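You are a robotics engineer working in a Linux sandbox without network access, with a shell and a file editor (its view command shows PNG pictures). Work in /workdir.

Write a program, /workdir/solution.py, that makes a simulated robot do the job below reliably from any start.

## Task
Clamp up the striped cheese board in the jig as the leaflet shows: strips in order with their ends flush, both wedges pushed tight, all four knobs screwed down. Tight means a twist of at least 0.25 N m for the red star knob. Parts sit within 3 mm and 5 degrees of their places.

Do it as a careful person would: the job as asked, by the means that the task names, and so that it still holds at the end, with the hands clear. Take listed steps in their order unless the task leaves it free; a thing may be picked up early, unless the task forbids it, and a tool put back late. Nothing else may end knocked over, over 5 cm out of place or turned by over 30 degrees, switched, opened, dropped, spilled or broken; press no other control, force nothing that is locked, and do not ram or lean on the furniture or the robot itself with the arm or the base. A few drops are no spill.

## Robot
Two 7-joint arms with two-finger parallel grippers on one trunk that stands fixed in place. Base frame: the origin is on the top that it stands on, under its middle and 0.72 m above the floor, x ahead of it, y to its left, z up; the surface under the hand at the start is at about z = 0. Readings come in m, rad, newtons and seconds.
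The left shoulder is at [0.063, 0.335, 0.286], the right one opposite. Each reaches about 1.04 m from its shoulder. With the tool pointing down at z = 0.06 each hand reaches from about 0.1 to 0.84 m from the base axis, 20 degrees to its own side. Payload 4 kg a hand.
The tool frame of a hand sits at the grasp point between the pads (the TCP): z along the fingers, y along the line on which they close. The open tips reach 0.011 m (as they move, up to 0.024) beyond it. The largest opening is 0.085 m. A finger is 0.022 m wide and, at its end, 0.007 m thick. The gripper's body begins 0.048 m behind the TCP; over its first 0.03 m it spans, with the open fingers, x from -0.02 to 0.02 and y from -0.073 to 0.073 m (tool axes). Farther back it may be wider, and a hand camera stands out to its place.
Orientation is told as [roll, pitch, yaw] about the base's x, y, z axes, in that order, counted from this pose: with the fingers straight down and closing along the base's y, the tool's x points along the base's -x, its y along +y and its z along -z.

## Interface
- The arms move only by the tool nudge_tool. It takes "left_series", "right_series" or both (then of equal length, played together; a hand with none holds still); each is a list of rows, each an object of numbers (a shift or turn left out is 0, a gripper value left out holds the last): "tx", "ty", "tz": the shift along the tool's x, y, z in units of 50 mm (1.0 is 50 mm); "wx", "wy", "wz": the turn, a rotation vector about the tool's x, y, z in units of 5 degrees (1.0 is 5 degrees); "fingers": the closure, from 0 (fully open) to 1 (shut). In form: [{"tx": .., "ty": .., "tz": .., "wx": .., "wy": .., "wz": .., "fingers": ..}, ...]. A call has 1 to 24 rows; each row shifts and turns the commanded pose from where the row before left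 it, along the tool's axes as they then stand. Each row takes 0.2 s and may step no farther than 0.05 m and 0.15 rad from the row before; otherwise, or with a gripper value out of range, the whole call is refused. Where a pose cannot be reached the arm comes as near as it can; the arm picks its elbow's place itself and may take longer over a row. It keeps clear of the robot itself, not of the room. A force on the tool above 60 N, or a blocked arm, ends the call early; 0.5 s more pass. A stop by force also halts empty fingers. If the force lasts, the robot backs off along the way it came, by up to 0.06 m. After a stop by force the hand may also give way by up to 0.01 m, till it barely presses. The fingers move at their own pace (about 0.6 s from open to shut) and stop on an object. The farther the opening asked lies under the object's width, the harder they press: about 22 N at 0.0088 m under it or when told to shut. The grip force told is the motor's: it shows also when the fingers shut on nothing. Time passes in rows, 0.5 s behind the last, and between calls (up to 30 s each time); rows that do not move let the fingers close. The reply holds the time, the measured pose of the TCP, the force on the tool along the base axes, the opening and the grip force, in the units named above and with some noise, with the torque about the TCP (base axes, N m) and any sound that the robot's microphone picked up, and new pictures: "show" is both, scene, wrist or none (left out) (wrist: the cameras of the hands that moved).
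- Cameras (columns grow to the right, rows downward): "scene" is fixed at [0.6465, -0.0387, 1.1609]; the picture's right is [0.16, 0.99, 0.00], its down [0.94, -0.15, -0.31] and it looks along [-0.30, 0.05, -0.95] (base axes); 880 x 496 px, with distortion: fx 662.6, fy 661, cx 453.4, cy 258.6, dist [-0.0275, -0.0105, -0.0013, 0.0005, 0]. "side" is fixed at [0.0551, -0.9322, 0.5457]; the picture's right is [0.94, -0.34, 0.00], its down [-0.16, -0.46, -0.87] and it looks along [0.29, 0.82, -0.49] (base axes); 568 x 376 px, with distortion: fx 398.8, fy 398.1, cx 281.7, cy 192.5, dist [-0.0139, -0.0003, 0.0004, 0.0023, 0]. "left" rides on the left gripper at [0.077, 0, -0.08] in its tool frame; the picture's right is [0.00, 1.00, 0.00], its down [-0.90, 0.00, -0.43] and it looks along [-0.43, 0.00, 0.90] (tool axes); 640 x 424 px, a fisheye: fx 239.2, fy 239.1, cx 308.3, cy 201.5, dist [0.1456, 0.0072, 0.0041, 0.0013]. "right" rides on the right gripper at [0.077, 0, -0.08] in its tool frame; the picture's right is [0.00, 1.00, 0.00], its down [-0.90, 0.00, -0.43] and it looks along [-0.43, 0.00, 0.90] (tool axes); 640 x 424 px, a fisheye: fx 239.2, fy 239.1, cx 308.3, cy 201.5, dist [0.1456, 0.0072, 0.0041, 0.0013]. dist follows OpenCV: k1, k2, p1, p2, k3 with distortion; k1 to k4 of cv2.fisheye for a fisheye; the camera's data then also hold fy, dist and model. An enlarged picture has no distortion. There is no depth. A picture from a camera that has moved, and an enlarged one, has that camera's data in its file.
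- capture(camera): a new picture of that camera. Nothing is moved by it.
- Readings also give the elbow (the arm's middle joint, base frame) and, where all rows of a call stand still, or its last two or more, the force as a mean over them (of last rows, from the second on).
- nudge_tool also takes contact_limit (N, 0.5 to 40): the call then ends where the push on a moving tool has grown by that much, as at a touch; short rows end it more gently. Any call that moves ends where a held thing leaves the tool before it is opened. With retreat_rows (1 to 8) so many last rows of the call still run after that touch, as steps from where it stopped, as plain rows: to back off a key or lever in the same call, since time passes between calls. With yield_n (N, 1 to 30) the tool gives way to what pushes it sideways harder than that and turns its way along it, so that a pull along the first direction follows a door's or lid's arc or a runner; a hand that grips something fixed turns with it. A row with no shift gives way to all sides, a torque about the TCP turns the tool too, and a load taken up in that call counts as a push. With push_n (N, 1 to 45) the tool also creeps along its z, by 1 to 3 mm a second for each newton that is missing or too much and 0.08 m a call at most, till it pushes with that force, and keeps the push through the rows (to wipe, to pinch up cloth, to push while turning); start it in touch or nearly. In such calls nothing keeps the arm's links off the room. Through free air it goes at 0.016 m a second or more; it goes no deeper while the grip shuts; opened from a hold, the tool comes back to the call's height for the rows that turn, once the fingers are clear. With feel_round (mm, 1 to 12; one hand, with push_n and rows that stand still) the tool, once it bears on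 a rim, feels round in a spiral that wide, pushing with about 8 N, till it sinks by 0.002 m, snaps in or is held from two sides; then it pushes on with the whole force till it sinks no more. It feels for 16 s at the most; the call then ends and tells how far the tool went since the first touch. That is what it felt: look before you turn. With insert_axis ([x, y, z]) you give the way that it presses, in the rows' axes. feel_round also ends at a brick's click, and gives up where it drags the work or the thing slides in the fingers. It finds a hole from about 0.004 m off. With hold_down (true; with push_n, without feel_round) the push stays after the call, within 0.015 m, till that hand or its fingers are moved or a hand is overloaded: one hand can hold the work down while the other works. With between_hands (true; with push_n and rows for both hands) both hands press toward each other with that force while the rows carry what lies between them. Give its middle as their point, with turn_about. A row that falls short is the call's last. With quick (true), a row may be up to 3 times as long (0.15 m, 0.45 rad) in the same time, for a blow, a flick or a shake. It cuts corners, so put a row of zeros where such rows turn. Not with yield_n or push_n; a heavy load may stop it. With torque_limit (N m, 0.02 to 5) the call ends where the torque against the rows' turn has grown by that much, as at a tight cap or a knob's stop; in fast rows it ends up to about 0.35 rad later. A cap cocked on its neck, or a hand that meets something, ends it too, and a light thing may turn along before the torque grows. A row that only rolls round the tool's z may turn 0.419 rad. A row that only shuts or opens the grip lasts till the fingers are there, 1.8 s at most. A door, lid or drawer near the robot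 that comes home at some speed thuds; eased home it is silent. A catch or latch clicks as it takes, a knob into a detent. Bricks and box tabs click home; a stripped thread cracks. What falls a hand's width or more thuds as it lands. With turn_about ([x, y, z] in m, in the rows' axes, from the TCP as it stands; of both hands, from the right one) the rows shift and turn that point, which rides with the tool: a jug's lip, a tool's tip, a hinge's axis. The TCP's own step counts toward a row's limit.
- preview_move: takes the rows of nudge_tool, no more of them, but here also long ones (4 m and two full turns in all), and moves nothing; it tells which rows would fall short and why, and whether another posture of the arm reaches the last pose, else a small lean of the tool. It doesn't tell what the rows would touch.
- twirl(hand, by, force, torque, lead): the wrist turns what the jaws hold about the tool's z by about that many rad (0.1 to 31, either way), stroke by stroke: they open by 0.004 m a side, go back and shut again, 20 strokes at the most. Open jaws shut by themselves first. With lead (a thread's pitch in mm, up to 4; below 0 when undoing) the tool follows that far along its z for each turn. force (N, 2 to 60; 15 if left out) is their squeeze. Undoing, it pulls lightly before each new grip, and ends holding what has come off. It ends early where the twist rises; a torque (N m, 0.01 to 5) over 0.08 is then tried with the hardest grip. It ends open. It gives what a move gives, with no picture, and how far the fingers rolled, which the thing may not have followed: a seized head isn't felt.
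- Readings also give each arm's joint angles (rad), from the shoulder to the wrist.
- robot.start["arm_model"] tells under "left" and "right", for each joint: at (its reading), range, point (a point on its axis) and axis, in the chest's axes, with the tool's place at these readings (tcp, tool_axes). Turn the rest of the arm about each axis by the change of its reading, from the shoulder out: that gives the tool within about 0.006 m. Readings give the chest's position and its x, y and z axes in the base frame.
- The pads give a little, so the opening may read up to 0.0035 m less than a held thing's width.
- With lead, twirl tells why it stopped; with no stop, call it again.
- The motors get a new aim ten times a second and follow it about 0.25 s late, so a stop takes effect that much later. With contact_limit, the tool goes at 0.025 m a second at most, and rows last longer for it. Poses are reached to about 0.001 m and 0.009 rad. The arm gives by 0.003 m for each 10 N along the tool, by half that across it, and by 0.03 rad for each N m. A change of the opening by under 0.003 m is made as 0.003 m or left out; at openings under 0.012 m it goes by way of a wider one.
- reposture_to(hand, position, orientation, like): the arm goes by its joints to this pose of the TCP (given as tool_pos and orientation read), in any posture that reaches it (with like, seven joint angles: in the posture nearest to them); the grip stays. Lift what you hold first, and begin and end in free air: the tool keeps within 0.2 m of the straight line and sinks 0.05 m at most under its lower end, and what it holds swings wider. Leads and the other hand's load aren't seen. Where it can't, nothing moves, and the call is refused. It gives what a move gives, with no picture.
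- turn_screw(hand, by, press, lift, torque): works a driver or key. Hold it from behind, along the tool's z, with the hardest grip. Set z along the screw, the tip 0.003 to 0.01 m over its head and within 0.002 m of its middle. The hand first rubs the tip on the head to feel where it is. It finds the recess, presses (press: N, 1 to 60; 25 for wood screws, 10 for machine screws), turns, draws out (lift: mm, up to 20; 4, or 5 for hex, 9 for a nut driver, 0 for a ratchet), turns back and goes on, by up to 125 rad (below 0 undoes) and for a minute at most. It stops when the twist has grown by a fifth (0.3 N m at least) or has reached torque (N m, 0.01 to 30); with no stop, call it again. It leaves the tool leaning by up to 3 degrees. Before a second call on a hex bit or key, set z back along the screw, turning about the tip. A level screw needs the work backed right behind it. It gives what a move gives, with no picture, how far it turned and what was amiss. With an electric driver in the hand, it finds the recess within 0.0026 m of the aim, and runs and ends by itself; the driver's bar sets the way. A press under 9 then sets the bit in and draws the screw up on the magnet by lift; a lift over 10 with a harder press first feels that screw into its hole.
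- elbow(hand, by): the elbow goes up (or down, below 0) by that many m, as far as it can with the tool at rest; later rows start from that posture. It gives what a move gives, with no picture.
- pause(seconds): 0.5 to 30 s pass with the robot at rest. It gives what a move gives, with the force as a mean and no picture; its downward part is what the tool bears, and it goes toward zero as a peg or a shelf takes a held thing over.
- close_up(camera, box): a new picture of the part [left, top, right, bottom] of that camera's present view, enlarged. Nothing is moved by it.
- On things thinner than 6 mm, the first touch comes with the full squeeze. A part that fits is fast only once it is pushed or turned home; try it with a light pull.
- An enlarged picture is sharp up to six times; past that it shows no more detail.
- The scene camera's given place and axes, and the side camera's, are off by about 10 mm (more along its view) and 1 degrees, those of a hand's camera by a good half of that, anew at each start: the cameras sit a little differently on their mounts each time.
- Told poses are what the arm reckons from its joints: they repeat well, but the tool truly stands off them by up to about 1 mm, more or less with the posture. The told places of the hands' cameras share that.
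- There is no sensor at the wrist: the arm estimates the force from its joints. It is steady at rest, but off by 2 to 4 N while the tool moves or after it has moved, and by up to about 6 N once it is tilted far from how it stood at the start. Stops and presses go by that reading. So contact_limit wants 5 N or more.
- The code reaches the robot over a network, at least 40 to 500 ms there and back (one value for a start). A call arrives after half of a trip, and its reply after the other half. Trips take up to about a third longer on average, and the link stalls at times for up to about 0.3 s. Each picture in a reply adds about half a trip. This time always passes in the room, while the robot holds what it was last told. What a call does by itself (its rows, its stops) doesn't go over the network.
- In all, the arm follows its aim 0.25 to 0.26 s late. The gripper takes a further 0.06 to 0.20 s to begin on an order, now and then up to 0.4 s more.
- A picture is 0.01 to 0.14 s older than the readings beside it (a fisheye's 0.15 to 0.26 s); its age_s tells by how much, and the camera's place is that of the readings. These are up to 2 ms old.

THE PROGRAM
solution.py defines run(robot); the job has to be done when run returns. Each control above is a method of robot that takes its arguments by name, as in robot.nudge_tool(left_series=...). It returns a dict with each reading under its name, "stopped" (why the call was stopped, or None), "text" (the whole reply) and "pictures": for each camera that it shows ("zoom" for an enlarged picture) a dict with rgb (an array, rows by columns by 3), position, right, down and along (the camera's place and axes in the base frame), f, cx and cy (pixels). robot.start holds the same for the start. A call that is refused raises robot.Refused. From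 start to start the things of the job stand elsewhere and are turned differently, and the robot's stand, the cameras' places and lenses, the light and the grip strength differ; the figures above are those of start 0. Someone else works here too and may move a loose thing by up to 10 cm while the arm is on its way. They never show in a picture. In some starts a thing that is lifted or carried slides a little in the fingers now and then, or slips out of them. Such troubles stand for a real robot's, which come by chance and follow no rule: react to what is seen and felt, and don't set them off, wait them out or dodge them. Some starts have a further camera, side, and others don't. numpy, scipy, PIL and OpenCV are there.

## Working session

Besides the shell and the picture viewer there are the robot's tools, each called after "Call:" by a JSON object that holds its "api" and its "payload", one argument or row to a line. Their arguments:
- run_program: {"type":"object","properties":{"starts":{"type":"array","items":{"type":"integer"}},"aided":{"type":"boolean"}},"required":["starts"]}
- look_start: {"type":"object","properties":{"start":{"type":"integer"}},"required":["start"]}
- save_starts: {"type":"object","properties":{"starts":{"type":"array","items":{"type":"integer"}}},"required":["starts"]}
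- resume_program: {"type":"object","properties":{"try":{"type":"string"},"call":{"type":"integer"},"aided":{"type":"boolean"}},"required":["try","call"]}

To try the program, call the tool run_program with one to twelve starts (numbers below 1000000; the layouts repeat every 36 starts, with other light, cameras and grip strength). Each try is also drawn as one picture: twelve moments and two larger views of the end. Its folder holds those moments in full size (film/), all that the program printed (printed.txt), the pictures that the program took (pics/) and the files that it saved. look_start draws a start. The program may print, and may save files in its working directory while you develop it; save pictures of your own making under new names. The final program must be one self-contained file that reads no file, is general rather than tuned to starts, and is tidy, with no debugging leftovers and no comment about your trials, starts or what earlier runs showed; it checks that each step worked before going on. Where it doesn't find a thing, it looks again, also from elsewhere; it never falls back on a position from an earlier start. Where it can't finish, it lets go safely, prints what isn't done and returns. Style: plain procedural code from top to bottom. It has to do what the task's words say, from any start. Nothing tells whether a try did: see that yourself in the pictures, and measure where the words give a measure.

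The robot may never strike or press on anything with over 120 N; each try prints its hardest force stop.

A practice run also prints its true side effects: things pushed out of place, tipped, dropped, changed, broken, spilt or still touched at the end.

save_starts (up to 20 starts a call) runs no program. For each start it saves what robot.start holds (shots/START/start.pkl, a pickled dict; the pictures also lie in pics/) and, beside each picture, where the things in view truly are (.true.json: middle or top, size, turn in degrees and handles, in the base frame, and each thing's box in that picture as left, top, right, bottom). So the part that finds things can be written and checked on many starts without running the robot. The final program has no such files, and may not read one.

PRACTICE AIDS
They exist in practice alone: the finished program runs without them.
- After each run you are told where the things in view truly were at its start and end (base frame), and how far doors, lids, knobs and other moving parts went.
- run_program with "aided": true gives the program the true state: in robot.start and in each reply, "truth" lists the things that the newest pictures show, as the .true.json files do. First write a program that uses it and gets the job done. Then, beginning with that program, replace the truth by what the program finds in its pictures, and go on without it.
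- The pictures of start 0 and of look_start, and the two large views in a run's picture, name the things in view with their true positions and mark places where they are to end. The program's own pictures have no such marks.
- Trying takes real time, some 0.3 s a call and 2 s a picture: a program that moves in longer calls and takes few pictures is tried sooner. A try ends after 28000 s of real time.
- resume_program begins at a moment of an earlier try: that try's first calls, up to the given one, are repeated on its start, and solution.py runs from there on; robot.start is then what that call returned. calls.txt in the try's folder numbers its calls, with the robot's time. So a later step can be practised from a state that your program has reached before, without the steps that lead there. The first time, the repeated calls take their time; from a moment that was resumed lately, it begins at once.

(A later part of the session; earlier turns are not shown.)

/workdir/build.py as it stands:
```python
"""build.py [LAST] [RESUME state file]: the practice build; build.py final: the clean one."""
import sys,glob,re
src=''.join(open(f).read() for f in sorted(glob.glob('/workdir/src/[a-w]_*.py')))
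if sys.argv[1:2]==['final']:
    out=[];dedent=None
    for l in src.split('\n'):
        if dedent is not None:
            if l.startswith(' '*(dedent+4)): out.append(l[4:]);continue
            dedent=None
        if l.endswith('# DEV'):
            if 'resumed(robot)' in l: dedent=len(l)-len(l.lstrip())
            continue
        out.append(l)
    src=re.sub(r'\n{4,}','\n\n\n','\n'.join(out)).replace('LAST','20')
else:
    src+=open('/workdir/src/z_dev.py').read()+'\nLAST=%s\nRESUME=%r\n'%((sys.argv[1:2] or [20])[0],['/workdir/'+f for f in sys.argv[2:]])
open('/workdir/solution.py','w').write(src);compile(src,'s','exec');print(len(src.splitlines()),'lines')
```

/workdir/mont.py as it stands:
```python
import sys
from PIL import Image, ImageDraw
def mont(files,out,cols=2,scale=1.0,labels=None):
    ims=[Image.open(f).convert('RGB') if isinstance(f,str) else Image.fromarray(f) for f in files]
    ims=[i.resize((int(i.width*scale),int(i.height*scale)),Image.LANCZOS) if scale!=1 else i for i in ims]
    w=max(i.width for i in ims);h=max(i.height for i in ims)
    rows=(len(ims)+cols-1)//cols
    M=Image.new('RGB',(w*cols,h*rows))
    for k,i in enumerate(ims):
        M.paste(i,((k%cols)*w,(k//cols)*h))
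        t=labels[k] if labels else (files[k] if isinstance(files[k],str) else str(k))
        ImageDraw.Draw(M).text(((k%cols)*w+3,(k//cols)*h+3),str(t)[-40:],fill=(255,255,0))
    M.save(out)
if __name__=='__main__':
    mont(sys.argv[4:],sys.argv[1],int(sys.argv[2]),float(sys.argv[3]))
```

```bash
cd /workdir && cat src/b_camera.py src/c_fit.py src/d_jig.py src/h_survey.py
```

```text
# ---------------------------------------------------------------- pictures


def camera(view, mount=None):
    """Place and axes of the camera that took a view, with its mount's error taken out."""
    if mount is None:
        mount = W.mount[view.hand]
    if view.known[0] is not mount:
        view.known = mount, (view.place + view.axes @ mount[:3], view.axes @ turn(mount[3:]))
    return view.known[1]


def project(view, points, mount=None):
    place, directions = camera(view, mount)
    local = (points - place) @ directions
    return view.middle + view.focal * local[..., :2] / np.maximum(local[..., 2:], 1e-3)


def sample(image, pixels):
    flat = pixels.reshape(len(pixels), -1, 2).astype(np.float32)
    return cv2.remap(image, flat, None, cv2.INTER_LINEAR).reshape(pixels.shape[:-1] + image.shape[2:])


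def grid(low, high, cell, height):
    x, y = np.meshgrid(np.arange(low[0], high[0], cell), np.arange(low[1], high[1], cell), indexing="ij")
    return np.stack([x, y, np.full_like(x, height)], -1)


def make_view(hand, picture, pose, opening):
    """A picture with its camera's data, its tones for finding edges, and a mask that leaves out the fingers."""
    left, _, right = np.linalg.svd(np.c_[picture["right"], picture["down"], picture["along"]])
    view = SimpleNamespace(hand=hand, place=np.array(picture["position"]), axes=left @ right, focal=picture["f"],
                           middle=np.array([picture["cx"], picture["cy"]]), rgb=picture["rgb"], known=(None, None))
    logs = np.log(cv2.GaussianBlur(view.rgb.astype(np.float32), (0, 0), 0.7) + 25)
    view.tones = logs @ np.float32([[0.4, 1.5, 0.0], [0.4, -1.5, -1.0], [0.2, 0.0, 1.0]])
    view.clear = np.ones(view.rgb.shape[:2], np.float32)
    half = opening / 2
    levels = [(0.026, half - 0.001, half + 0.011), (-0.02, half - 0.001, half + 0.026), (-0.05, 0, 0.07)]
    for side in (-1, 1):
        finger = np.array([[x, side * y, z] for z, *span in levels for y in span for x in (-0.014, 0.014)])
        cv2.fillConvexPoly(view.clear, cv2.convexHull(np.int32(project(view, pose[:3] + finger @ axes(pose).T))), 0)
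    return view


def snap(hand, box=CLOSE):
    picture = W.robot.close_up(camera=hand, box=list(box))["pictures"]["zoom"]
    keep(hand, picture, box)  # DEV
    return make_view(hand, picture, measured(hand), opening_of(hand))


def hues(view, points):
    """How far each point's colour agrees with each of the known colours; all zero where it is not in sight."""
    pixels = project(view, points)
    rgb = sample(view.rgb, pixels)
    logs = np.log(np.where(rgb > 250, 255, np.minimum(rgb / W.white[view.hand], 255)) + 8, dtype=np.float32)
    light, red, green = logs.mean(-1), logs[..., 0] - logs[..., 1], logs[..., 1] - logs[..., 2]
    shares = []
    for table in COLOURS.values():
        levels, reds, greens = np.transpose(table)
        a, b = np.interp(light, levels, reds), np.interp(light, levels, greens)
        shares.append(1 / (1 + ((red - a) ** 2 + (green - b) ** 2) / (0.07 + 0.1 * np.hypot(a, b)) ** 2) ** 3)
    shares = np.stack(shares, -1)
    return np.float32(shares / shares.sum(-1, keepdims=True) * (sample(view.clear, pixels) > 0.99)[..., None])


def fused_hues(views, points):
    """The colours at these points over several views, the steepest counting most."""
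    total = 0
    for view in views:
        sight = camera(view)[0] - points
        steep = sight[..., 2] / np.linalg.norm(sight, axis=-1)
        total = total + hues(view, points) * np.float32(np.clip(steep - 0.6, 0, 1) ** 2)[..., None]
    return total / np.maximum(total.sum(-1, keepdims=True), 1e-4)


# ---------------------------------------------------------------- fitting known shapes to edges


def rectangle(x0, x1, y0, y1):
    return np.array([[x0, y0], [x1, y0], [x1, y1], [x0, y1]])


def edges(corners, top, foot=None, sides=None):
    """Short pieces of a prism's rims: their two ends, and the way they must face to be seen."""
    pieces = []
    for i in range(len(corners)) if sides is None else sides:
        a, b = corners[i], corners[(i + 1) % len(corners)]
        length = np.linalg.norm(b - a)
        outward = [(b - a)[1] / length, (a - b)[0] / length, 0]
        count = max(1 + int(length > 0.009), round(length / 0.025))
        for k in range(count):
            p, q = a + (b - a) * (k + 0.12) / count, a + (b - a) * (k + 0.88) / count
            pieces.append([[*p, top], [*q, top], [0, 0, 1]])
            if foot is not None:
                pieces.append([[*p, foot], [*q, foot], outward])
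    return np.array(pieces)


def halved(pieces):
    middles = pieces[:, :2].mean(1)
    return np.concatenate([np.stack([pieces[:, k], middles, pieces[:, 2]], 1) for k in (0, 1)])


def profiles(view, pieces, pose, reach):
    """For each piece in sight: its middle, its normal in the picture and the contrast along that normal."""
    ends = placed(pose, pieces[:, :2])
    sight = camera(view)[0] - ends.mean(1)
    facing = np.sum(pieces[:, 2] @ frame(pose).T * sight, 1) / np.linalg.norm(sight, axis=1) > 0.12
    pixels = project(view, ends)
    along = pixels[:, 1] - pixels[:, 0]
    normals = along[:, ::-1] * [1, -1] / (np.linalg.norm(along, axis=1, keepdims=True) + 1e-9)
    line = pixels[:, :1] + along[:, None] * np.linspace(0, 1, 9)[:, None]
    seen = facing & (sample(view.clear, line).min(1) > 0.99)
    comb = line[:, :, None] + normals[:, None, None] * np.arange(-reach - 1, reach + 1.1, 0.5)[:, None]
    tones = sample(view.tones, np.clip(comb, 0, len(view.tones) - 1)).mean(1)
    contrast = np.linalg.norm(tones[:, 4:] - tones[:, :-4], axis=2)
    return pieces[seen, :2].mean(1), normals[seen], contrast[seen]


def match(views, pieces, pose, spread):
    """One round of the fit: the pose within the spread that lays most rims on edges, and those edges."""
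    nearest = min(np.linalg.norm(camera(view)[0] - pose[:3]) / view.focal for view in views)
    size = np.abs(pieces[:, :2]).max()
    reach = int(np.clip((2.2 * spread[:3].max() + size * spread[3:].max()) / nearest, 4, 60))
    found, slopes = [], []
    for view in views:
        points, normals, contrast = profiles(view, pieces, pose, reach)
        pixels = project(view, placed(pose, points))
        slopes.append(np.stack([np.sum((project(view, placed(pose + 0.01 * step, points)) - pixels) * normals, 1)
                                for step in np.diag(spread)], 1) * 100)
        found.append((view, points, normals, pixels, contrast))
    slopes, contrast = np.concatenate(slopes), np.concatenate([item[4] for item in found])
    if len(slopes) < 8:
        return pose, 0.0, []
    crest = contrast / (contrast + 0.12) * (contrast / (cv2.dilate(contrast, np.ones((1, 7))) + 1e-6)) ** 2
    rows, dice = np.arange(len(slopes)), np.random.default_rng(0)
    best, width = np.zeros((1, 6)), 1.0
    for blur in (0.2, 0.12, 0.06, 0.03, 0.0, 0.0):
        soft = cv2.GaussianBlur(cv2.dilate(crest, np.ones((1, 1 + 2 * int(blur * reach)))), (0, 1), 1 + blur * reach)
        tries = np.r_[best, best[dice.integers(len(best), size=1500)] + dice.normal(0, width, (1500, 6))]
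        spots = np.clip(np.rint(2 * (tries @ slopes.T + reach)), 0, 4 * reach).astype(int)
        merit = soft[rows, spots].mean(1) - 0.004 * np.sum(tries ** 2, 1)
        best, width = tries[np.argsort(-merit)[:25]], width * 0.5
    change = best[0]
    offsets = np.arange(-reach, reach + 0.1, 0.5)
    for tolerance in (1.5, 1.0, 1.0):
        peak = np.argmax(crest * np.exp(-0.5 * ((offsets - (slopes @ change)[:, None]) / 2.5) ** 2), 1)
        peak = np.clip(peak, 1, 4 * reach - 1)
        before, at, after = (contrast[rows, peak + k] for k in (-1, 0, 1))
        shift = offsets[peak] + np.clip(0.25 * (after - before) / np.maximum(2 * at - before - after, 1e-6), -0.5, 0.5)
        weight = crest[rows, peak] / (1 + ((shift - slopes @ change) / tolerance) ** 2)
        change = np.linalg.solve(slopes.T * weight @ slopes + 0.3 * np.eye(6), slopes.T @ (weight * shift))
    links, first = [], 0
    for view, points, normals, pixels, _ in found:
        part = slice(first, first + len(points))
        links.append((view, points, normals, pixels + normals * shift[part, None], weight[part]))
        first += len(points)
    return pose + change * spread, float(weight.mean()), links


def fit(views, pieces, pose, spread):
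    """Pose of a thing from a guess, how well its rims lie on edges (0 to 1), and those edges."""
    spread = np.array(spread, float)
    pose = match(views, pieces, np.array(pose, float), spread)[0]
    return match(views, pieces, pose, spread * 0.35)


# ---------------------------------------------------------------- finding the jig


def jig_edges():
    fence, rail = rectangle(-0.0983, 0.0983, FENCE, 0.1505), rectangle(-0.0983, 0.0983, -0.1505, -0.1222)
    stop, floor = rectangle(STOP, 0.0983, -0.056, FENCE), rectangle(-0.0983, 0.0983, -0.1222, FENCE)
    return np.concatenate([edges(fence, TOP, FLOOR, [0]), edges(fence, TOP, None, [1, 2, 3]),
                           edges(rail, TOP, FLOOR, [2]), edges(rail, TOP, None, [0, 1, 3]),
                           edges(stop, 0.0293, FLOOR, [0, 3]), edges(stop, 0.0293, None, [1]),
                           edges(floor, FLOOR, None, [3])])


def spot_jig(view):
    """The jig's rough place in one view, from its grey floor and pale rim on the green mat."""
    plane = grid([0.05, view.place[1] - 0.6], [0.7, view.place[1] + 0.6], 0.004, 0.028)
    chroma = np.ascontiguousarray(sample(view.tones, np.clip(project(view, plane), 0, len(view.tones) - 1))[..., 1:])
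    tries = []
    for yaw in np.radians(np.arange(-20, 21, 4)):
        x, y, _ = np.moveaxis(grid([-0.124, -0.164], [0.126, 0.166], 0.004, 0) @ turn([0, 0, yaw]), -1, 0)
        body = (np.abs(x) < 0.098) & (np.abs(y) < 0.15)
        rim = body & ((y > FENCE) | (y < -0.122) | ((x > STOP) & (y > -0.056)))
        pattern = np.where(rim[..., None], [0.13, -0.18], np.where(body[..., None], [0, 0], [-0.28, -0.15]))
        likeness = cv2.matchTemplate(chroma, np.float32(pattern), cv2.TM_CCOEFF_NORMED)
        for _ in range(3):
            i, j = np.unravel_index(likeness.argmax(), likeness.shape)
            tries.append((likeness[i, j], np.r_[plane[i, j, :2] + [0.124, 0.164], 0, yaw, 0, 0]))
            likeness[max(i - 8, 0):i + 9, max(j - 8, 0):j + 9] = -1
    tries.sort(key=lambda item: -item[0])
    fits = [fit([view], jig_edges(), pose, [0.007, 0.007, 0.008, 0.03, 0.005, 0.005])[:2] for _, pose in tries[:12]]
    pose, quality = max(fits, key=lambda item: item[1])
    log('spot', pose, quality, sorted(np.round([f[1] for f in fits], 2).tolist()), tries[0][0])  # DEV
    return np.r_[pose[:2], 0, pose[3], 0, 0] if quality > 0.52 else None


def calibrate(hand, views, jig):
    """Find together where the jig stands for this hand, how its camera sits on the mount, and its white."""
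    def misses(values, links):
        pose, mount = np.r_[values[6:8], 0, values[8], 0, 0], values[:6].copy()
        return np.concatenate([np.sqrt(weight) * np.sum((project(view, placed(pose, points), mount) - pixels) * normals, 1)
                               for view, points, normals, pixels, weight in links] + [mount * 60])

    rails = [edges(rectangle(x - 0.008, x + 0.008, y - length / 2, y + length / 2), 0.006, None, [1, 3]) for x, y, length in RAILS]
    pieces = np.concatenate([jig_edges()] + [rail[::2] for rail in rails])
    values = np.r_[W.mount[hand], jig[[0, 1, 3]]]
    rounds = [(jig_edges(), [0.011, 0.011, 0.009, 0.02, 0.008, 0.008]), (pieces, [0.002, 0.002, 0.002, 0.005, 0.005, 0.005])]
    for model, spread in rounds[hand in W.jig:]:
        fits = [fit([view], model, jig, spread) for view in views]
        links = [link for _, quality, found in fits if quality > 0.33 for link in found]
        if len(links) < 3:
            return False
        for tolerance in (3.0, 0.7):
            values = least_squares(misses, values, args=(links,), loss="cauchy", f_scale=tolerance, x_scale=0.001).x
        W.mount[hand], jig = values[:6], np.r_[values[6:8], 0, values[8], 0, 0]
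    floor = placed(jig, grid([-0.06, -0.07], [0.05, 0.08], 0.005, FLOOR))
    greys = np.concatenate([sample(view.rgb, pixels)[sample(view.clear, pixels) > 0.99]
                            for view in views for pixels in [project(view, floor)]])
    greys = np.median(greys / (greys.mean(1, keepdims=True) + 1e-6), 0)
    if np.median(np.abs(misses(values, links))) > 1.0:
        return False
    W.jig[hand], W.white[hand] = jig, greys
    log('cal', hand, jig[[0, 1, 3]] * 1000, values[:6] * 1000, np.round([f[1] for f in fits], 2), np.median(np.abs(misses(values, links))), greys)  # DEV
    return True


# ---------------------------------------------------------------- looking round


def view_from_above(hand, pose, box=AHEAD):
    """A picture from high over the bench, where nothing stands in the way."""
    if not move(hand, pose, settle=1):
        straighten(hand)
        move(hand, pose, settle=1)
    return snap(hand, box)


def find_jig():
    for y in (0.26, 0.55, 0.0, 0.4, -0.15):
        jig = spot_jig(view_from_above("left", view_pose("left", [0.36, y], 0.44, -PI), (108, 0, 508, 250)))
        if jig is not None:
            return jig
    raise RuntimeError("the jig is not to be seen")


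def calibration_views(hand, jig, distance):
    away = bearing(hand, jig) - PI
    return [view_from_above(hand, view_pose(hand, placed(jig, [0, aside, 0]), distance, away + yaw))
            for yaw, aside in ((-1.3, 0.05), (-0.4, -0.09), (0.4, 0.09), (1.3, -0.05))]


def working_views(hand, jig):
    """Pictures of the jig from the height at which the hand works over it."""
    poses = [for_arm(hand, chain(jig, np.r_[0, aside, 0.115, yaw, 0, 0])) for aside, yaw in ((0.04, 0), (0.04, PI / 2), (-0.04, PI), (-0.04, -PI / 2))]
    return [view_from_above(hand, pose, WIDE) for pose in sorted(poses, key=lambda pose: -pose[3]) if strain(hand, pose) < 1.6]


def bench_views(hand, jig, nudge):
    """Pictures of that part of the bench which this hand overlooks."""
    columns = [y for y in jig[1] + nudge + np.array([-0.47, -0.22, 0.02, 0.22, 0.42]) if (y > -0.06) == (hand == "left")]
    views = []
    for i, y in enumerate(columns[::int(SIDE[hand])]):
        for x in (0.24 + nudge, 0.52 - abs(nudge))[::1 - 2 * (i % 2)]:
            views.append(view_from_above(hand, view_pose(hand, [x, y], 0.38, -PI)))
    return views


def take_stock(views):
    """List the loose parts from pictures of the whole bench, and mark where the mat is not bare."""
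    jig = W.jig["left"]
    found = find_parts(views, [0.02, jig[1] - 0.68], [0.76, jig[1] + 0.54], 0.0)
    for floor in (FLOOR, PACK) if W.surveys else ():
        found += [part for part in find_parts(views, jig[:2] - [0.2, 0.25], jig[:2] + [0.2, 0.25], floor) if part.pose[2] > 0.022]
    W.parts = []
    for part in sorted(found, key=lambda part: -part.score):
        if (sum(other.kind == part.kind for other in W.parts + W.laid) < KINDS[part.kind][4]
                and all(overlap(part, other) < 0.3 for other in W.parts)):
            W.parts.append(part)
    for part in W.parts:
        part.pose = settled(part)
    plane = grid([0.1, jig[1] - 0.5], [0.62, jig[1] + 0.45], 0.005, 0.003)
    W.clutter = plane[fused_hues(views, plane)[..., HUE["mat"]] < 0.6]
    plane = grid([0.1, jig[1] - 0.75], [0.62, jig[1] - 0.5], 0.005, 0.02)
    shares = fused_hues(views, plane)
    W.foreign = plane[cv2.blur(shares.sum(-1) - shares[..., HUE["mat"]], (3, 3)) > 0.75] + [0, 0, 0.02]
    for part in W.parts:
        W.foreign = W.foreign[box_gap(part.pose, part.size + [0, 0, 0.1], W.foreign) > 0.008]
    W.surveys, W.stale = W.surveys + 1, False
    log('stock', len(W.parts), 'of', len(found), 'min', min([p.score for p in W.parts] + [9]), [(p.kind, p.pose) for p in W.parts if p.tilt])  # DEV


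def first_survey():
    """Find the jig, calibrate both cameras on it, and find the leaflet and the parts."""
    jig, views = find_jig(), []
    for hand in ("left", "right"):
        bench = bench_views(hand, jig, 0.0)
        close = calibration_views(hand, jig, 0.31) + [view for view in bench if np.linalg.norm(view.place[:2] - jig[:2]) < 0.33]
        if not calibrate(hand, close, jig) and not calibrate(hand, close + calibration_views(hand, jig, 0.36), jig):
            raise RuntimeError(f"the {hand} camera could not be calibrated on the jig")
        calibrate(hand, close + working_views(hand, W.jig[hand]) + [view for view in bench if not any(view is other for other in close)], W.jig[hand])
        move(hand, raised(W.aim[hand], 0.1), rest_pose(hand))
        straighten(hand)
        jig, views = W.jig["left"], views + bench
    guess = chain(jig, np.r_[0.196, 0, 0, 0, -np.radians(70), 0])
    pose, quality, _ = fit([view for view in views if view.place[0] > 0.4], edges(rectangle(0, 0.297, -0.21, 0.21), 0, None, [0, 2, 3]),
                           guess, [0.008, 0.008, 1e-4, 0.03, 0.02, 1e-4])
    W.leaflet = pose if quality > 0.25 else guess
    W.furniture = furniture_points()
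    take_stock(views)


def survey():
    """Look over the whole bench again, each time from other places."""
    log('SURVEY')  # DEV
    views = []
    for hand in OTHER:
        rest(hand)
    for hand in OTHER:
        move(hand, opening=0.085)
        views += bench_views(hand, W.jig["left"], (0.0, 0.035, -0.035)[W.surveys % 3])
        rest(hand)
    take_stock(views)
```

```bash
cd /workdir && cat src/f_find.py src/g_space.py
```

```text
# ---------------------------------------------------------------- finding the parts


def ring(radius, count, lobes=0.0):
    angles = np.arange(count) * 2 * PI / count
    return (radius + lobes * np.cos(5 * angles))[:, None] * np.c_[np.cos(angles), np.sin(angles)]


def new_part(kind, pose, tilt=0.0):
    """A part in a level frame along its length, about which it may have rolled over by the tilt."""
    length, width, height = KINDS[kind][1:4]
    size = [length, width, 2 * KNOB_LIES[tilt]] if kind == "knob" else [length, height, width] if tilt else [length, width, height]
    return SimpleNamespace(kind=kind, pose=np.array(pose, float), size=np.array(size), tilt=tilt, felt=False, pushed=False, score=0.0)


def lay(part, tilt):
    part.size, part.tilt = new_part(part.kind, part.pose, tilt).size, tilt


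def part_edges(part):
    """The rims of a part; a wedge's thin end and one lobe of a knob point along its x."""
    x, y, z = part.size / 2
    if part.kind == "knob":
        return np.concatenate([edges(ring(0.0159, 30, 0.0026), z, z - 0.012), edges(ring(0.0079, 12), z), edges(ring(0.0042, 8), z)])
    if part.kind == "wedge" and not part.tilt:
        return edges(np.array([[-x, -y], [x, -0.006], [x, 0.006], [-x, y]]), z, -z)
    pieces = np.concatenate([edges(rectangle(-x, x, -y, y), z, -z), edges(rectangle(-x, x, -y, y), z, -z, [1, 3])])
    if part.kind == "wedge":
        pieces[:, :2, 2] -= (pieces[:, :2, 2] > 0) * (pieces[:, :2, 0] + x) * 2 * np.tan(TAPER)
    if part.kind == "caul" and not part.tilt:
        return np.concatenate([pieces] + [edges(ring(0.0049, 8) + [end, 0], z) for end in (-STUD_Y, STUD_Y)])
    return pieces


def probes(part):
    """Points of a part's top face, and groups of points just outside it."""
    x, y, _ = part.size / 2
    if part.kind == "knob":
        return ring(0.0105, 10), [ring(0.028, 10)]
    y = 0.006 if part.kind == "wedge" else y
    line = np.linspace(0.003 - x, x - 0.003, 13)
    inside = np.array([[a, b] for a in line for b in (-0.55 * y, 0.55 * y)])
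    beside = [np.c_[line[1::2], np.full(6, side * (part.size[1] / 2 + 0.005))] for side in (-1, 1)]
    return inside, beside + [np.array([[end * (x + a), 0] for a in (0.005, 0.012, 0.022)]) for end in (-1, 1)]


def own_colour(kind, shares):
    name, share = {"walnut": ("pine", 0.4), "maple": ("pine", 0.4), "padauk": ("pink", 1), "knob": ("pink", 1)}.get(kind, ("pine", 0))
    return shares[..., HUE[KINDS[kind][0]]] + share * shares[..., HUE[name]]


def guesses(kind, plane, shares):
    """Places and turns at which the colour map shows something of this kind's colour and outline."""
    cell = plane[1, 0, 0] - plane[0, 0, 0]
    colour = np.pad(own_colour(kind, shares), 100)
    spots = np.argwhere((cv2.blur(colour, (13, 13)) > 0.25) if kind == "knob" else colour > 0.4)
    part = new_part(kind, np.zeros(6))
    inside, outside = probes(part)
    yaws = np.radians(np.arange(0, 180, {"knob": 90, "wedge": 10}.get(kind, 2)))
    flat, index = colour.ravel(), spots @ [colour.shape[1], 1]
    scores = np.zeros((len(spots), len(yaws)))
    for i, yaw in enumerate(yaws):
        steps = [np.rint(points @ turn([0, 0, yaw])[:2, :2].T / cell).astype(int) @ [colour.shape[1], 1]
                 for points in [inside] + outside]
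        scores[:, i] = flat[index[:, None] + steps[0]].mean(1)
        good = scores[:, i] > 0.4
        scores[good, i] -= sum(flat[index[good, None] + step].mean(1) for step in steps[1:]) * 1.2 / len(outside)
    places, turns, best = plane[0, 0, :2] + (spots - 100) * cell, yaws[scores.argmax(1)], scores.max(1)
    found = []
    while len(found) < KINDS[kind][4] + 6 and len(best) and best.max() > 0.35:
        i = best.argmax()
        found.append(np.r_[places[i], plane[0, 0, 2] - part.size[2] / 2, turns[i], 0, 0])
        local = (places - places[i]) @ turn([0, 0, turns[i]])[:2, :2]
        best[np.all(np.abs(local) < part.size[:2] / 2 + [0.01, 0.003], axis=1)] = 0
    return found


def top_colour(part, views):
    inside = probes(part)[0]
    points = placed(part.pose, np.c_[inside, np.full(len(inside), part.size[2] / 2)])
    shares = np.concatenate([hues(view, points[None])[0] for view in views])
    return own_colour(part.kind, shares).sum() / max(shares.sum(), 0.5 * len(inside))


def holes_up(caul, views):
    spots = placed(caul.pose, [[[end * along, 0, 0.012] for along in np.linspace(0.115, 0.141, 14)] for end in (-1, 1)])
    for view in views:
        light = sample(view.rgb, project(view, spots)).mean(-1)
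        if np.any((light[:, 7:].min(1) < 0.55 * np.median(light[:, :6], 1)) & (sample(view.clear, project(view, spots)).min(1) > 0)):
            return True
    return False


def best_views(views, point, count):
    middle = np.array(point[:3])[None, None]
    seen = [view for view in views if sample(view.clear, project(view, middle))[0, 0] > 0.99]
    return sorted(seen, key=lambda view: (middle[0, 0] - camera(view)[0])[2] / np.linalg.norm(middle - camera(view)[0]))[:count]


def knob_pattern(pose, eye, height):
    """Where a knob shows red (above 0) and where not (below 0) when seen from the eye, on a level map of 1 mm cells round it."""
    def cells(outline, *levels):
        rays = np.concatenate([placed(pose, np.c_[outline[:, ::-1], np.full(len(outline), z)]) for z in levels]) - eye
        return np.int32(8 * ((eye + rays * (height - eye[2]) / rays[:, 2:] - pose[:3])[:, 1::-1] * 1000 + 35))

    body, brass = np.zeros((2, 70, 70), np.float32)
    cv2.fillConvexPoly(body, cv2.convexHull(cells(ring(0.0087, 12), -0.011, 0)), 1, shift=3)
    for z in np.linspace(-0.0005, 0.0103, 6):
        cv2.fillPoly(body, [cells(ring(0.0161, 30, 0.0026), z)], 1, shift=3)
    facing = frame(pose)[:, 2] @ (eye - pose[:3]) > 0
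    cv2.fillPoly(brass, [cells(ring(0.0074, 12), 0.011) if facing else cells(ring(0.004, 12), -0.011)], 1, shift=3)
    band = cv2.dilate(body, cv2.getStructuringElement(cv2.MORPH_ELLIPSE, (7, 7))) - body
    body *= 1 - brass
    return body / body.sum() - (band + 1.5 * brass) / band.sum()


def knob_lies(guess, floor, views):
    """For each way in which a knob can lie on a floor, the pose near the guess that agrees best with the colours."""
    plane = grid(guess[:2] - 0.05, guess[:2] + 0.0495, 0.001, floor + 0.014)
    reds = [own_colour("knob", hues(view, plane)) for view in views]
    best = {}
    for tilt, height in KNOB_LIES.items():
        poses = [np.r_[guess[:2], floor + height, wrap(guess[3] + k * PI / 15), 0, tilt] for k in (range(-3, 3) if tilt % PI == 0 else range(30))]
        merits = np.array([np.mean([cv2.matchTemplate(red, knob_pattern(pose, camera(view)[0], floor + 0.014), cv2.TM_CCORR)
                                    for view, red in zip(views, reds)], 0) for pose in poses])
        k, i, j = np.unravel_index(merits.argmax(), merits.shape)
        best[tilt] = new_part("knob", poses[k] + [(i - 15) / 1000, (j - 15) / 1000, 0, 0, 0, -tilt], tilt)
        best[tilt].score = merits.max()
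    return best


def refine(kind, guess, floor, views, expected=None):
    """The best fit among the ways in which a part of this kind may lie near the guess, on a floor of about that height."""
    ways = [(0, 0, 0)]
    if kind == "knob":
        lies = knob_lies(guess, floor, views)
        guess, ways = lies[0].pose, [(PI / 10 + yaw, 0, 0) for yaw in (0, -0.4, 0.4)]
    elif kind == "wedge":
        ways += [(PI, 0, 0), (0, 0, PI / 2), (PI, 0, PI / 2)]
    elif kind == "bar":
        ways += [(0, -0.35, 0), (0, 0.35, 0)]
    elif kind != "caul":
        ways += [(0, 0, PI / 2)]
    parts = []
    for yaw, roll, tilt in ways:
        part = new_part(kind, guess + [0, 0, 0, yaw, 0, roll], tilt)
        part.pose[2] = floor + part.size[2] / 2
        short = part.size[0] < 0.1
        spread = [0.003, 0.003, 0.004, 0.12 if short else 0.02, 0.025, 0.12 if kind == "bar" else 0.02]
        part.pose, quality, _ = fit(views, part_edges(part), part.pose, spread)
        sunk = max(0.0, part.size[2] / 2 - 0.002 - part.pose[2])
        part.score = quality * min(1.0, top_colour(part, views) / 0.7) * (0.95 if tilt or roll else 1) - 40 * sunk
        parts.append(part)
    part = max(parts, key=lambda part: part.score)
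    if kind == "caul" and not holes_up(part, views):
        lay(part, PI / 2)
        part.score *= 0.8
    if kind == "knob":
        if max(p.score for p in lies.values()) > 0.55: log('lies', guess[:3], np.array([p.score for p in lies.values()]), 'edges %.2f %.1f' % (part.score, part.pose[2] * 1000))  # DEV
        merits = {tilt: way.score + 0.08 * (tilt == expected) for tilt, way in lies.items()}
        merits[0] += 0.02 + max(0, part.score - 0.38)
        best = lies[max(merits, key=merits.get)]
        if best.tilt and best.score > 0.55:
            part, best.score = best, best.score - 0.17
    return part


def box_gap(pose, size, points):
    """Distance of points from a box; below zero inside it."""
    over = np.abs((points - pose[:3]) @ frame(pose)) - np.asarray(size) / 2
    return np.linalg.norm(np.maximum(over, 0), axis=-1) + np.minimum(over.max(-1), 0)


def centre_line(part):
    return placed(part.pose, np.linspace(-0.45, 0.45, 10)[:, None] * [part.size[0], 0, 0])


def is_rail(part):
    return any(np.mean(box_gap(chain(W.jig["left"], np.r_[x, y, 0, 0, 0, 0]), [0.012, length, 0.03], centre_line(part)) < 0) > 0.75
               for x, y, length in RAILS) and part.kind in ("walnut", "maple") and part.pose[2] < part.size[2] / 2 + 0.004


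def overlap(part, other):
    line = centre_line(part)
    crossing = abs(wrap(part.pose[3] - other.pose[3], PI)) > 0.1 and part.kind != "knob"
    return np.mean(box_gap(other.pose, other.size + [0, 0, 0 if crossing or part.kind != other.kind else 0.05], line) < 0.001)


def find_parts(views, low, high, floor):
    """The loose parts that the views show within a window, on a floor of about that height."""
    plane = grid(low, high, 0.002, max(floor + 0.019, 0.022))
    shares = fused_hues(views, plane)
    x, y, _ = np.moveaxis((plane - W.jig["left"][:3]) @ frame(W.jig["left"]), -1, 0)
    walls = (y > FENCE) | (y < -0.121) | ((x > STOP) & (y > -0.057))
    shares[(np.abs(x) < 0.1) & (np.abs(y) < 0.152) & ((walls & (floor < TOP)) | (floor < FLOOR))] = 0
    beside = y < -0.66
    x, y, _ = np.moveaxis((plane - W.leaflet[:3]) @ turn([0, 0, W.leaflet[3]]), -1, 0)
    shares[beside | ((x > -0.004) & (np.abs(y) < 0.212)) | (x > 0.195)] = 0
    parts = []
    for kind in KINDS:
        under = max(floor, 0.0035 * (kind in ORDER))
        found = [refine(kind, guess, under, best) for guess in guesses(kind, plane, shares) if (best := best_views(views, guess, 4))]
        for part in sorted(found, key=lambda part: -part.score):
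            if part.score > 0.3 and not is_rail(part) and all(overlap(part, other) < 0.3 for other in parts + W.laid):
                parts.append(part)
                if kind == "caul":
                    shares[box_gap(part.pose, part.size + [0, 0, 0.05], plane) < 0.002] = 0
    return parts


# ---------------------------------------------------------------- keeping clear


def top_points(pose, size, spacing=0.004):
    x, y = (np.linspace(-s / 2, s / 2, int(np.ceil(s / spacing)) + 1) for s in size[:2])
    return placed(pose, np.stack([*np.meshgrid(x, y), np.full((len(y), len(x)), size[2] / 2)], -1).reshape(-1, 3))


def furniture_points():
    """Points on all that stands fixed: the jig, the leaflets, the window and the robot's own columns."""
    blocks = [(0, -0.005, 0.196, 0.234, FLOOR), (0, 0.1312, 0.196, 0.038, TOP), (0, -0.136, 0.196, 0.028, TOP),
              (0.089, 0.028, 0.018, 0.168, 0.0295)]
    blocks += [(x, y, 0.016, length, 0.006) for x, y, length in RAILS]
    jig = [top_points(np.r_[x, y, 0, 0, 0, 0], [a, b, 2 * top]) for x, y, a, b, top in blocks]
    for end in (-1, 1):
        jig.append(np.c_[ring(0.007, 12) + [end * PEG_X, PEG_Y], np.full(12, 0.038)])
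        jig += [np.c_[ring(0.004, 6) + [end * STUD_X, side * STUD_Y], np.full(6, z)]
                for side in (-1, 1) for z in (0.046, 0.056, 0.066, STUD_TOP)]
    slope = top_points(np.r_[0.05, 0, 0.1395, 0, -np.radians(70), 0], [0.297, 0.43, 0.006], 0.012)
    tent = np.r_[slope, slope * [-1, 1, 1] + [0.2, 0, 0]]
    stand = np.r_[W.leaflet[:4], 0, 0]
    window = grid([0, -0.8], [0.5, 0.7], 0.03, 0.235).reshape(-1, 3)[:, ::-1]
    columns = [np.c_[ring(radius, 16) + place, np.full(16, z)] for z in np.arange(0.01, 0.36, 0.02)
               for place, radius in (([0.06, 0.33], 0.06 + 0.03 * (z > 0.2)), ([0.06, -0.33], 0.06 + 0.03 * (z > 0.2)), ([0.0, 0.0], 0.065))]
    return np.concatenate([placed(W.jig["left"], np.concatenate(jig)), placed(stand, tent),
                           placed(stand, np.r_[tent + [0, -0.86, 0], window])] + columns)


def part_points(part):
    if part.kind == "knob":
        return placed(part.pose, np.c_[ring(0.0159, 30, 0.0026), np.full(30, part.size[2] / 2)])
    return top_points(part.pose, part.size)


def obstacles(without=None):
    return np.concatenate([W.furniture, W.foreign] + [part_points(part) for part in W.parts + W.laid if part is not without])


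def near(points, pose, radius):
    return points[np.hypot(points[:, 0] - pose[0], points[:, 1] - pose[1]) < radius]


def settled(part):
    """A part's pose with the height and slope that its supports give it, where these agree with what was seen."""
    flat, half = part.pose * [1, 1, 0, 1, 0, 0], part.size / 2
    local = (near(obstacles(part), flat, 0.16) - flat[:3]) @ frame(flat)
    bottom = part.pose[2] - half[2] - local[:, 0] * np.tan(part.pose[4])
    under = local[np.all(np.abs(local[:, :2]) < half[:2] - 0.0015, axis=1) & (local[:, 2] < bottom + 0.007)]
    supports, slopes = np.r_[under[:, ::2], [[-half[0], 0], [half[0], 0]]], np.linspace(-0.4, 0.4, 401)
    heights = (supports[:, 1] + slopes[:, None] * supports[:, 0]).max(1)
    best = np.argmin(heights + 0.002 * np.abs(slopes - part.pose[4]))
    pose = np.r_[part.pose[:2], heights[best] + half[2], part.pose[3], slopes[best], part.pose[5]]
    return pose if abs(pose[2] - part.pose[2]) < 0.008 and abs(pose[4] - part.pose[4]) < 0.1 else part.pose


def tip_length(opening):
    return np.interp(opening, [0, 0.017, 0.034, 0.051, 0.07, 0.085], [0.024, 0.0244, 0.0235, 0.0207, 0.016, 0.011])


def hand_boxes(opening):
    """The hand as boxes (low and high corner) in its upright frame, where the camera stands out toward -x."""
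    tip, half = -tip_length(opening), opening / 2
    finger = np.array([[[-0.011, half, tip], [0.011, half + 0.0073, tip + 0.0065]],
                       [[-0.011, half, tip + 0.0065], [0.011, half + 0.014, tip + 0.04]],
                       [[-0.016, half, tip + 0.04], [0.016, half + 0.034, 0.05]]])
    knuckles = [[[-0.021, -wide, low], [0.021, wide, low + 0.028]]
                for wide, low in ((0.049 + 0.6 * half, 0.046), (0.063 + 0.26 * half, 0.072))]
    body = [[[-0.046, -0.046, 0.062], [0.046, 0.046, 0.36]], [[-0.11, -0.028, 0.053], [0.0, 0.028, 0.12]],
            [[-0.1, -0.05, 0.12], [0.0, 0.05, 0.22]], [[0.0, -0.035, 0.075], [0.062, 0.035, 0.135]]]
    return np.concatenate([finger, finger * [1, -1, 1], knuckles, body])


def clearance(pose, boxes, points):
    """The least gap, up to 0.01 m, between boxes that ride on a pose and the points or the bench."""
    middles, halves = boxes.mean(1), np.abs(boxes[:, 1] - boxes[:, 0]) / 2
    directions = frame(pose)
    bottoms = pose[2] + middles @ directions[2] - halves @ np.abs(directions[2])
    gap = min(bottoms.min(), 0.01)
    points = points[points[:, 2] > bottoms.min() - gap]
    local = directions.T @ (points - pose[:3]).T
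    for middle, half in zip(middles, halves):
        gap = (np.abs(local - middle[:, None]) - half[:, None]).max(0).min(initial=gap)
    return gap


def part_box(part):
    return np.array([[-part.size / 2, part.size / 2]])


def is_free(hand, poses, points):
    """Whether the hand, with what it holds, can pass through these poses."""
    boxes, held = hand_boxes(opening_of(hand)), W.held[hand]
    for pose in poses:
        around = near(points, pose, 0.3)
        if strain(hand, pose) == np.inf or clearance(pose, boxes, around) < 0.006:
            return False
        if held and clearance(chain(pose, held.grip), part_box(held), around) < 0.006:
            return False
    return True


def eased(hand, pose):
    """The pose, shifted toward or away from the shoulder to where the arm works with ease."""
    reach = (wrist(pose) - SHOULDER[hand])[:2]
    return pose + np.r_[reach * (np.clip(np.linalg.norm(reach), 0.33, 0.48) / np.linalg.norm(reach) - 1), 0, 0, 0, 0]


def route(hand, goal):
    """Poses that lead up, across and down to a goal in free air, or None."""
    start, points = W.aim[hand], obstacles()
    points = points[points[:, 2] > 0.028]
    first, last = eased(hand, start), eased(hand, goal)
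    hubs = [[], [first], [last], [first, last], [first, eased(hand, (first + last) / 2), last],
            [np.r_[0.37, start[1:]], np.r_[0.37, goal[1:]]]]
    for height, hub in product((0.0, 0.135, 0.19, 0.26, 0.34), hubs):
        poses = [np.r_[pose[:2], max(pose[2], height), pose[3:]] for pose in [start] + hub + [goal]]
        steps = np.concatenate([between(a, b, 0.015, 0.08) for a, b in zip(poses, poses[1:])])
        if min(pose[2] for pose in poses) > 0.075 and is_free(hand, steps, points):
            return [pose for pose in poses if np.abs(pose - start).max() > 1e-6 and np.abs(pose - goal).max() > 1e-6] + [goal]
    return None


def travel(hand, goal, **options):
    """Take the hand to a goal in free air, with the other arm out of the way."""
    other = OTHER[hand]
    if not W.held[other] and np.abs(W.aim[other] - rest_pose(other)).max() > 0.01:
        rest(other)
    poses = route(hand, goal)
    if poses is None: log('no route', hand, W.aim[hand], goal)  # DEV
    if poses is None or not move(hand, *np.repeat(poses, 2, axis=0), **options):
        return False
    return reposture(hand, goal, W.read[hand + "_joint angles"]) or not W.read["stopped"]


def rest(hand):
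    poses = route(hand, rest_pose(hand))
    move(hand, *(poses or [np.r_[W.aim[hand][:2], 0.34, W.aim[hand][3:]]]))
    straighten(hand)


def leaned(pose, point, lean):
    """The pose, tipped about a point so that its top moves along the level vector lean by that angle."""
    tipping = turn([-lean[1], lean[0], 0])
    return wound(pose_from(point + tipping @ (pose[:3] - point), tipping @ frame(pose)), pose[3])


def view_pose(hand, target, distance, yaw):
    """A pose from which the hand's camera sees the target, leaning as far as the arm's reach asks for."""
    target = np.r_[target[:2], 0.02]
    pose = chain(np.r_[target, yaw, 0, 0], np.r_[0.077 - 0.16 * distance, 0, 0.987 * distance - 0.08, 0, 0, 0])
    inward = -np.array([np.cos(bearing(hand, target)), np.sin(bearing(hand, target))])
    for angle in np.arange(0, 0.9, 0.05):
        tipped = for_arm(hand, leaned(pose, target, angle * inward))
        if np.linalg.norm(wrist(tipped) - SHOULDER[hand]) < 0.7:
            break
    return tipped
```

View /workdir/start0/pics/000_scene.png

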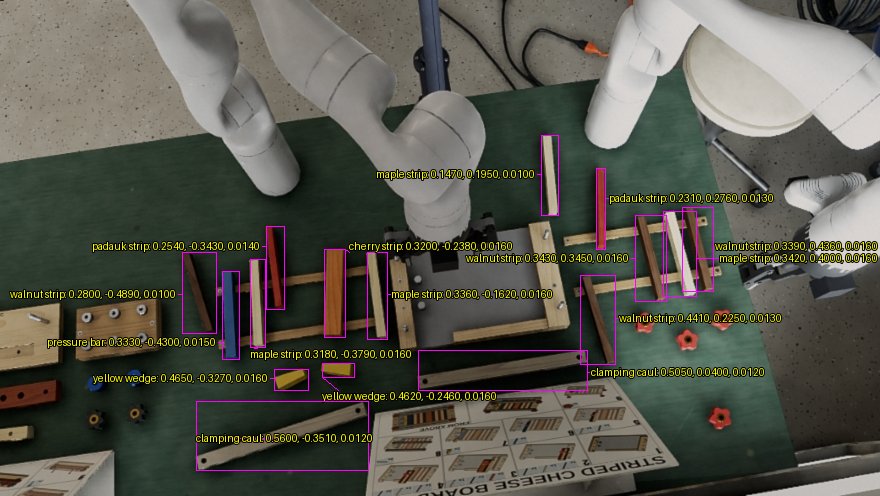

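```bash
cd /workdir && cat exp.py ed.py show.py && cat exp_body.py | head -60 && ls runs | tail -20
```

```text
"""exp.py statefile: build with the experiment in exp_body.py as run"""
import sys,subprocess
subprocess.run(['python','build.py','20',*sys.argv[1:]])
open('solution.py','a').write('''
def plain_run(robot):
    resumed(robot)
    for h in OTHER: W.aim[h]=for_arm(h,measured(h))
    def tell(tag,h):
        log(tag,(within(measured(h),W.jig[h])*1000).round(1),W.read[h+'_contact_force'],W.read[h+'_ft_torque'],opening_of(h),W.read['stopped'] and W.read['stopped'][:70])
'''+''.join('    '+l for l in open('exp_body.py')))
def sub(f,a,b):
    f='/workdir/src/'+f if not f.startswith('/') else f
    s=open(f).read(); assert s.count(a)==1,(f,a,s.count(a)); open(f,'w').write(s.replace(a,b))
def fn(f,name,new):
    """replace a top-level function"""
    import re
    f='/workdir/src/'+f;s=open(f).read()
    m=re.search(r'^def %s\(.*?(?=\n\n\n|\n?\Z)'%name,s,re.S|re.M);assert m,(f,name)
    open(f,'w').write(s[:m.start()]+new.strip('\n')+s[m.end():])
"""show.py run call,call,... [cols] [scale]: the pictures taken at these call numbers"""
import sys,glob
from mont import mont
from ld import load
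D=load(sorted(glob.glob('runs/'+sys.argv[1]))[-1]);want=sys.argv[2].split(',')
D=[d for d in D if any(d['tag'].split()[0]==w or (not w.isdigit() and w in d['tag']) for w in want)]
mont([d['pic']['rgb'] for d in D],'v/a.png',int(sys.argv[3]) if len(sys.argv)>3 else 3,float(sys.argv[4]) if len(sys.argv)>4 else 0.8,labels=[d['tag'] for d in D])
survey()
dice=np.random.default_rng(3)
home = np.r_[-STUD_X, STUD_Y, 0.072, 0, 0, 0]
def local(x,y):
    h='left';vs=[]
    rest('right');travel(h,for_arm(h,np.r_[x,y,0.25,-PI,0,0]),opening=0.085)
    for dx,dy,d in ((0.0,0.0,0.2),(0.1,0.1,0.38),(-0.1,-0.1,0.38)):
        move(h,view_pose(h,[x+dx,y+dy],d,-PI),settle=1);vs.append(snap(h,AHEAD))
    found=[f for f in find_parts(vs,[x-0.2,y-0.2],[x+0.2,y+0.2],0.0) if f.kind=='knob']
    log('FOUND',[(f.pose[[0,1,3]],round(f.tilt,1),round(float(f.score),2)) for f in found])
    W.parts=[p for p in W.parts if np.abs(p.pose[:2]-[x,y]).max()>0.2]+found
    W.stale=False
    return found
idle=0
for n in range(40):
    if W.read['time_s']>1700 or idle>4: break
    mine=sorted([p for p in W.parts if p.kind=='knob'],key=lambda p:p.pose[1])[:1]
    if not mine: break
    others=[p for p in W.parts if not any(p is q for q in mine)]
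    W.parts=list(mine)
    h=fetch('knob',home)
    W.parts+=others;idle+=1
    if W.stale: local(*mine[0].pose[:2])
    if h is None: continue
    idle=0
    x,y=0.45+dice.uniform(-0.03,0.03),0.15+dice.uniform(-0.03,0.03)
    p=np.r_[x,y,dice.uniform(0.08,0.14),bearing(h,[x,y])-PI+dice.uniform(-1,1),0,0]
    travel(h,p);s=dice.uniform(0,0.8)
    call('nudge_tool',**{h+'_series':[dict(ty=s,fingers=0.5),dict(ty=s),dict(ty=s)]});W.aim[h]=for_arm(h,measured(h));W.held[h]=None
    log('DROP',p[2],s)
    move(h,raised(W.aim[h],0.08))
    local(x,y)
    checkpoint()
016_start0
016_start1
016_start29
016_start7
017_start1
018_start1
019_start0
019_start12
019_start16
019_start29
019_start34
019_start4
020_start34
021_start34
022_start34
023_start34
024_start34
025_start34
026_start34
027_start34
```

```bash
cd /workdir && ls v pics | head -60; ls runs | head -20; grep -n "caul\|knob\|twirl\|creep" runs/020_start34/log.txt | cut -c1-230 | head -60
```

```text
pics:

v:
a.png
b.png
f0.txt
f1.txt
003_start0
004_start0
005_start0
006_start0
007_start0
008_start0
009_start0
010_start0
010_start2
010_start29
011_start1
011_start12
011_start16
011_start17
011_start19
011_start26
011_start28
011_start34
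011_start4
011_start7
2:398 649s plan left caul [ 0.5    0.497  0.012  1.685  0.    -0.003] hold [ 0.04  -0.     0.022  3.142 -0.     0.   ] 0.038 cost 1.12 True
3:401 652s look caul [-0.142  0.156  0.124 -0.41   4.023  5.251] False 0.83
5:404 657s grip caul 22.0 for 22.0 41.8 [ 0.323  0.328 -0.435 -0.267  0.    -1.   ]
7:408 661s in hand caul [-0.4  0.1 -0.5 -1.2 12.3  0.6] 0.58 [-0.4  0.  -0.4 -1.2 13.   0.6] 0.58
9:409 662s creep [ 0.285  0.178  0.018 -1.13   0.301 -1.402]
10:410 666s caul down [ 0.4  1.  -1.5  1.1 -7.3 -0.6] [0.0, 0.7, 3.1] [-0.44, 0.03, 0.09]
12:413 668s seen caul [  67.     0.1   49.9 1570.6   -6.2   -0. ] 0.70 0.95
14:413 668s plan left caul [0.54  0.144 0.012 1.452 0.    0.013] hold [-0.04   0.     0.022  0.    -0.     0.   ] 0.038 cost 1.13 True
15:416 675s look caul [ -0.   -0.2   0.1   0.1  -1.9 -11.9] False 0.80
17:419 679s grip caul 22.0 for 22.0 41.5 [ 0.424 -0.064 -0.435 -0.478 -4.     2.   ]
19:423 687s in hand caul [ 1.245 -0.249 -0.383 -1.139 -0.74  -0.465] 0.60 [ 1.1 -0.3 -2.  -1.4 11.4 -0.5] 0.61
21:424 689s creep [-0.326  0.112  0.049  4.596  0.739 -1.535]
22:425 690s creep [-0.226  0.112  0.349 -4.404  0.739 -1.535]
23:426 691s creep [ 0.474 -0.788  0.049 -4.404  0.739 -1.535]
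24:427 694s caul down [ 0.005  0.152 -0.949  1.616 -2.957  2.139] [-1.0, 0.2, 0.4] [0.23, -0.07, 0.21]
26:430 697s seen caul [ -65.3   -0.6   49.1 1570.1    0.3   -0. ] 0.69 0.96
28:430 697s plan left knob [ 0.495  0.687  0.011 -0.036  0.     0.022] hold [ 0.    0.    0.02  0.   -0.    0.  ] 0.0525 cost 0.64 True
29:433 701s look knob [  0.3   0.3  -0.3  -9.4  -8.  -20. ] False 0.68
31:436 707s grip knob 36.5 for 36.5 41.8 [ 0.259 -0.329 -0.088 -1.544  2.     2.   ]
32:440 714s in hand knob [-1.7  0.7  1.  13.6 43.4 -0. ] 0.54 [-3.7  0.8  3.2  6.2 79.7  0.5] 0.63
34:441 715s creep [-0.385  0.512  0.096 -0.99   0.57  -1.386]
35:442 716s creep [ 0.015 -0.388  0.396 -0.99   0.57  -1.386]
36:443 717s creep [ 0.015 -0.288  0.296 -0.99   0.57  -1.386]
37:444 719s knob down [ 0.4 -0.2  7.9  1.   0.3  5.2] [-0.5, 0.9, -1.6] [-0.33, -0.48, -0.09]
38:445 784s twirl ['chest axes: [[1.0, 0.0, 0.0], [0.0, 1.0, 0.0], [0.0, 0.0, 1.0]]', 'fingers rolled: 16.057', 'strokes: 6'] [   1.5   -0.1   -0.2 2795.    81.3    4.2] [-1.196, 0.819, -0.791, 1.621, 0.668, 1.03, 3.06]
39:446 845s twirl ['chest axes: [[1.0, 0.0, 0.0], [0.0, 1.0, 0.0], [0.0, 0.0, 1.0]]', 'fingers rolled: 12.566', 'strokes: 5'] [-0.2 -0.5 -1.1  2.  -4.  10. ] [-1.185, 0.81, -0.775, 1.634, 0.668, 1.012, 3.053]
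40:447 906s twirl ['chest axes: [[1.0, 0.0, 0.0], [0.0, 1.0, 0.0], [0.0, 0.0, 1.0]]', 'fingers rolled: 12.566', 'strokes: 5'] [ 0.5 -0.5 -1.3  2.  -2.   0. ] [-1.19, 0.815, -0.785, 1.635, 0.679, 1.012, 3.04]
41:448 927s twirl ['fingers rolled: 0.192', 'strokes: 2', 'stopped: the twist at the wrist rose to the torque asked for'] [   -0.4     0.      0.4 -3423.2   -73.    -17. ] [-0.744, 0.66, -0.028, 1.655, 0.063, 0.853, 0.691]
43:450 929s seen knob [  65.   136.3   71.  -328.2   -2.7    2.9] 0.57 0.99
```

```bash
cd /workdir && ls runs/003_start0 runs/003_start0/pics | head -40; ls runs/004_start0/pics | head -20
```

```text
runs/003_start0:
calls.txt
film
film.png
pics
printed.txt
solution.py

runs/003_start0/pics:
000_left.json
000_left.png
000_right.json
000_right.png
000_scene.json
000_scene.png
000_side.json
000_side.png
001_zoom.json
001_zoom.png
002_zoom.json
002_zoom.png
003_zoom.json
003_zoom.png
004_zoom.json
004_zoom.png
005_zoom.json
005_zoom.png
000_left.json
000_left.png
000_right.json
000_right.png
000_scene.json
000_scene.png
000_side.json
000_side.png
001_right.json
001_right.png
002_zoom.json
002_zoom.png
003_zoom.json
003_zoom.png
004_zoom.json
004_zoom.png
005_zoom.json
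005_zoom.png
006_zoom.json
006_zoom.png
```

```bash
cd /workdir && python -c "
from mont import mont
from PIL import Image
import numpy as np,glob
fs=sorted(glob.glob('runs/004_start0/pics/*zoom.png'))
print([(f[-12:],Image.open(f).size) for f in fs])
mont([np.array(Image.open(f).convert('RGB')) for f in fs[:6]],'v/a.png',3,0.4)
"
```

```text
[('002_zoom.png', (640, 640)), ('003_zoom.png', (640, 640)), ('004_zoom.png', (640, 640)), ('005_zoom.png', (640, 640)), ('006_zoom.png', (640, 640)), ('007_zoom.png', (640, 640)), ('011_zoom.png', (640, 640))]
```

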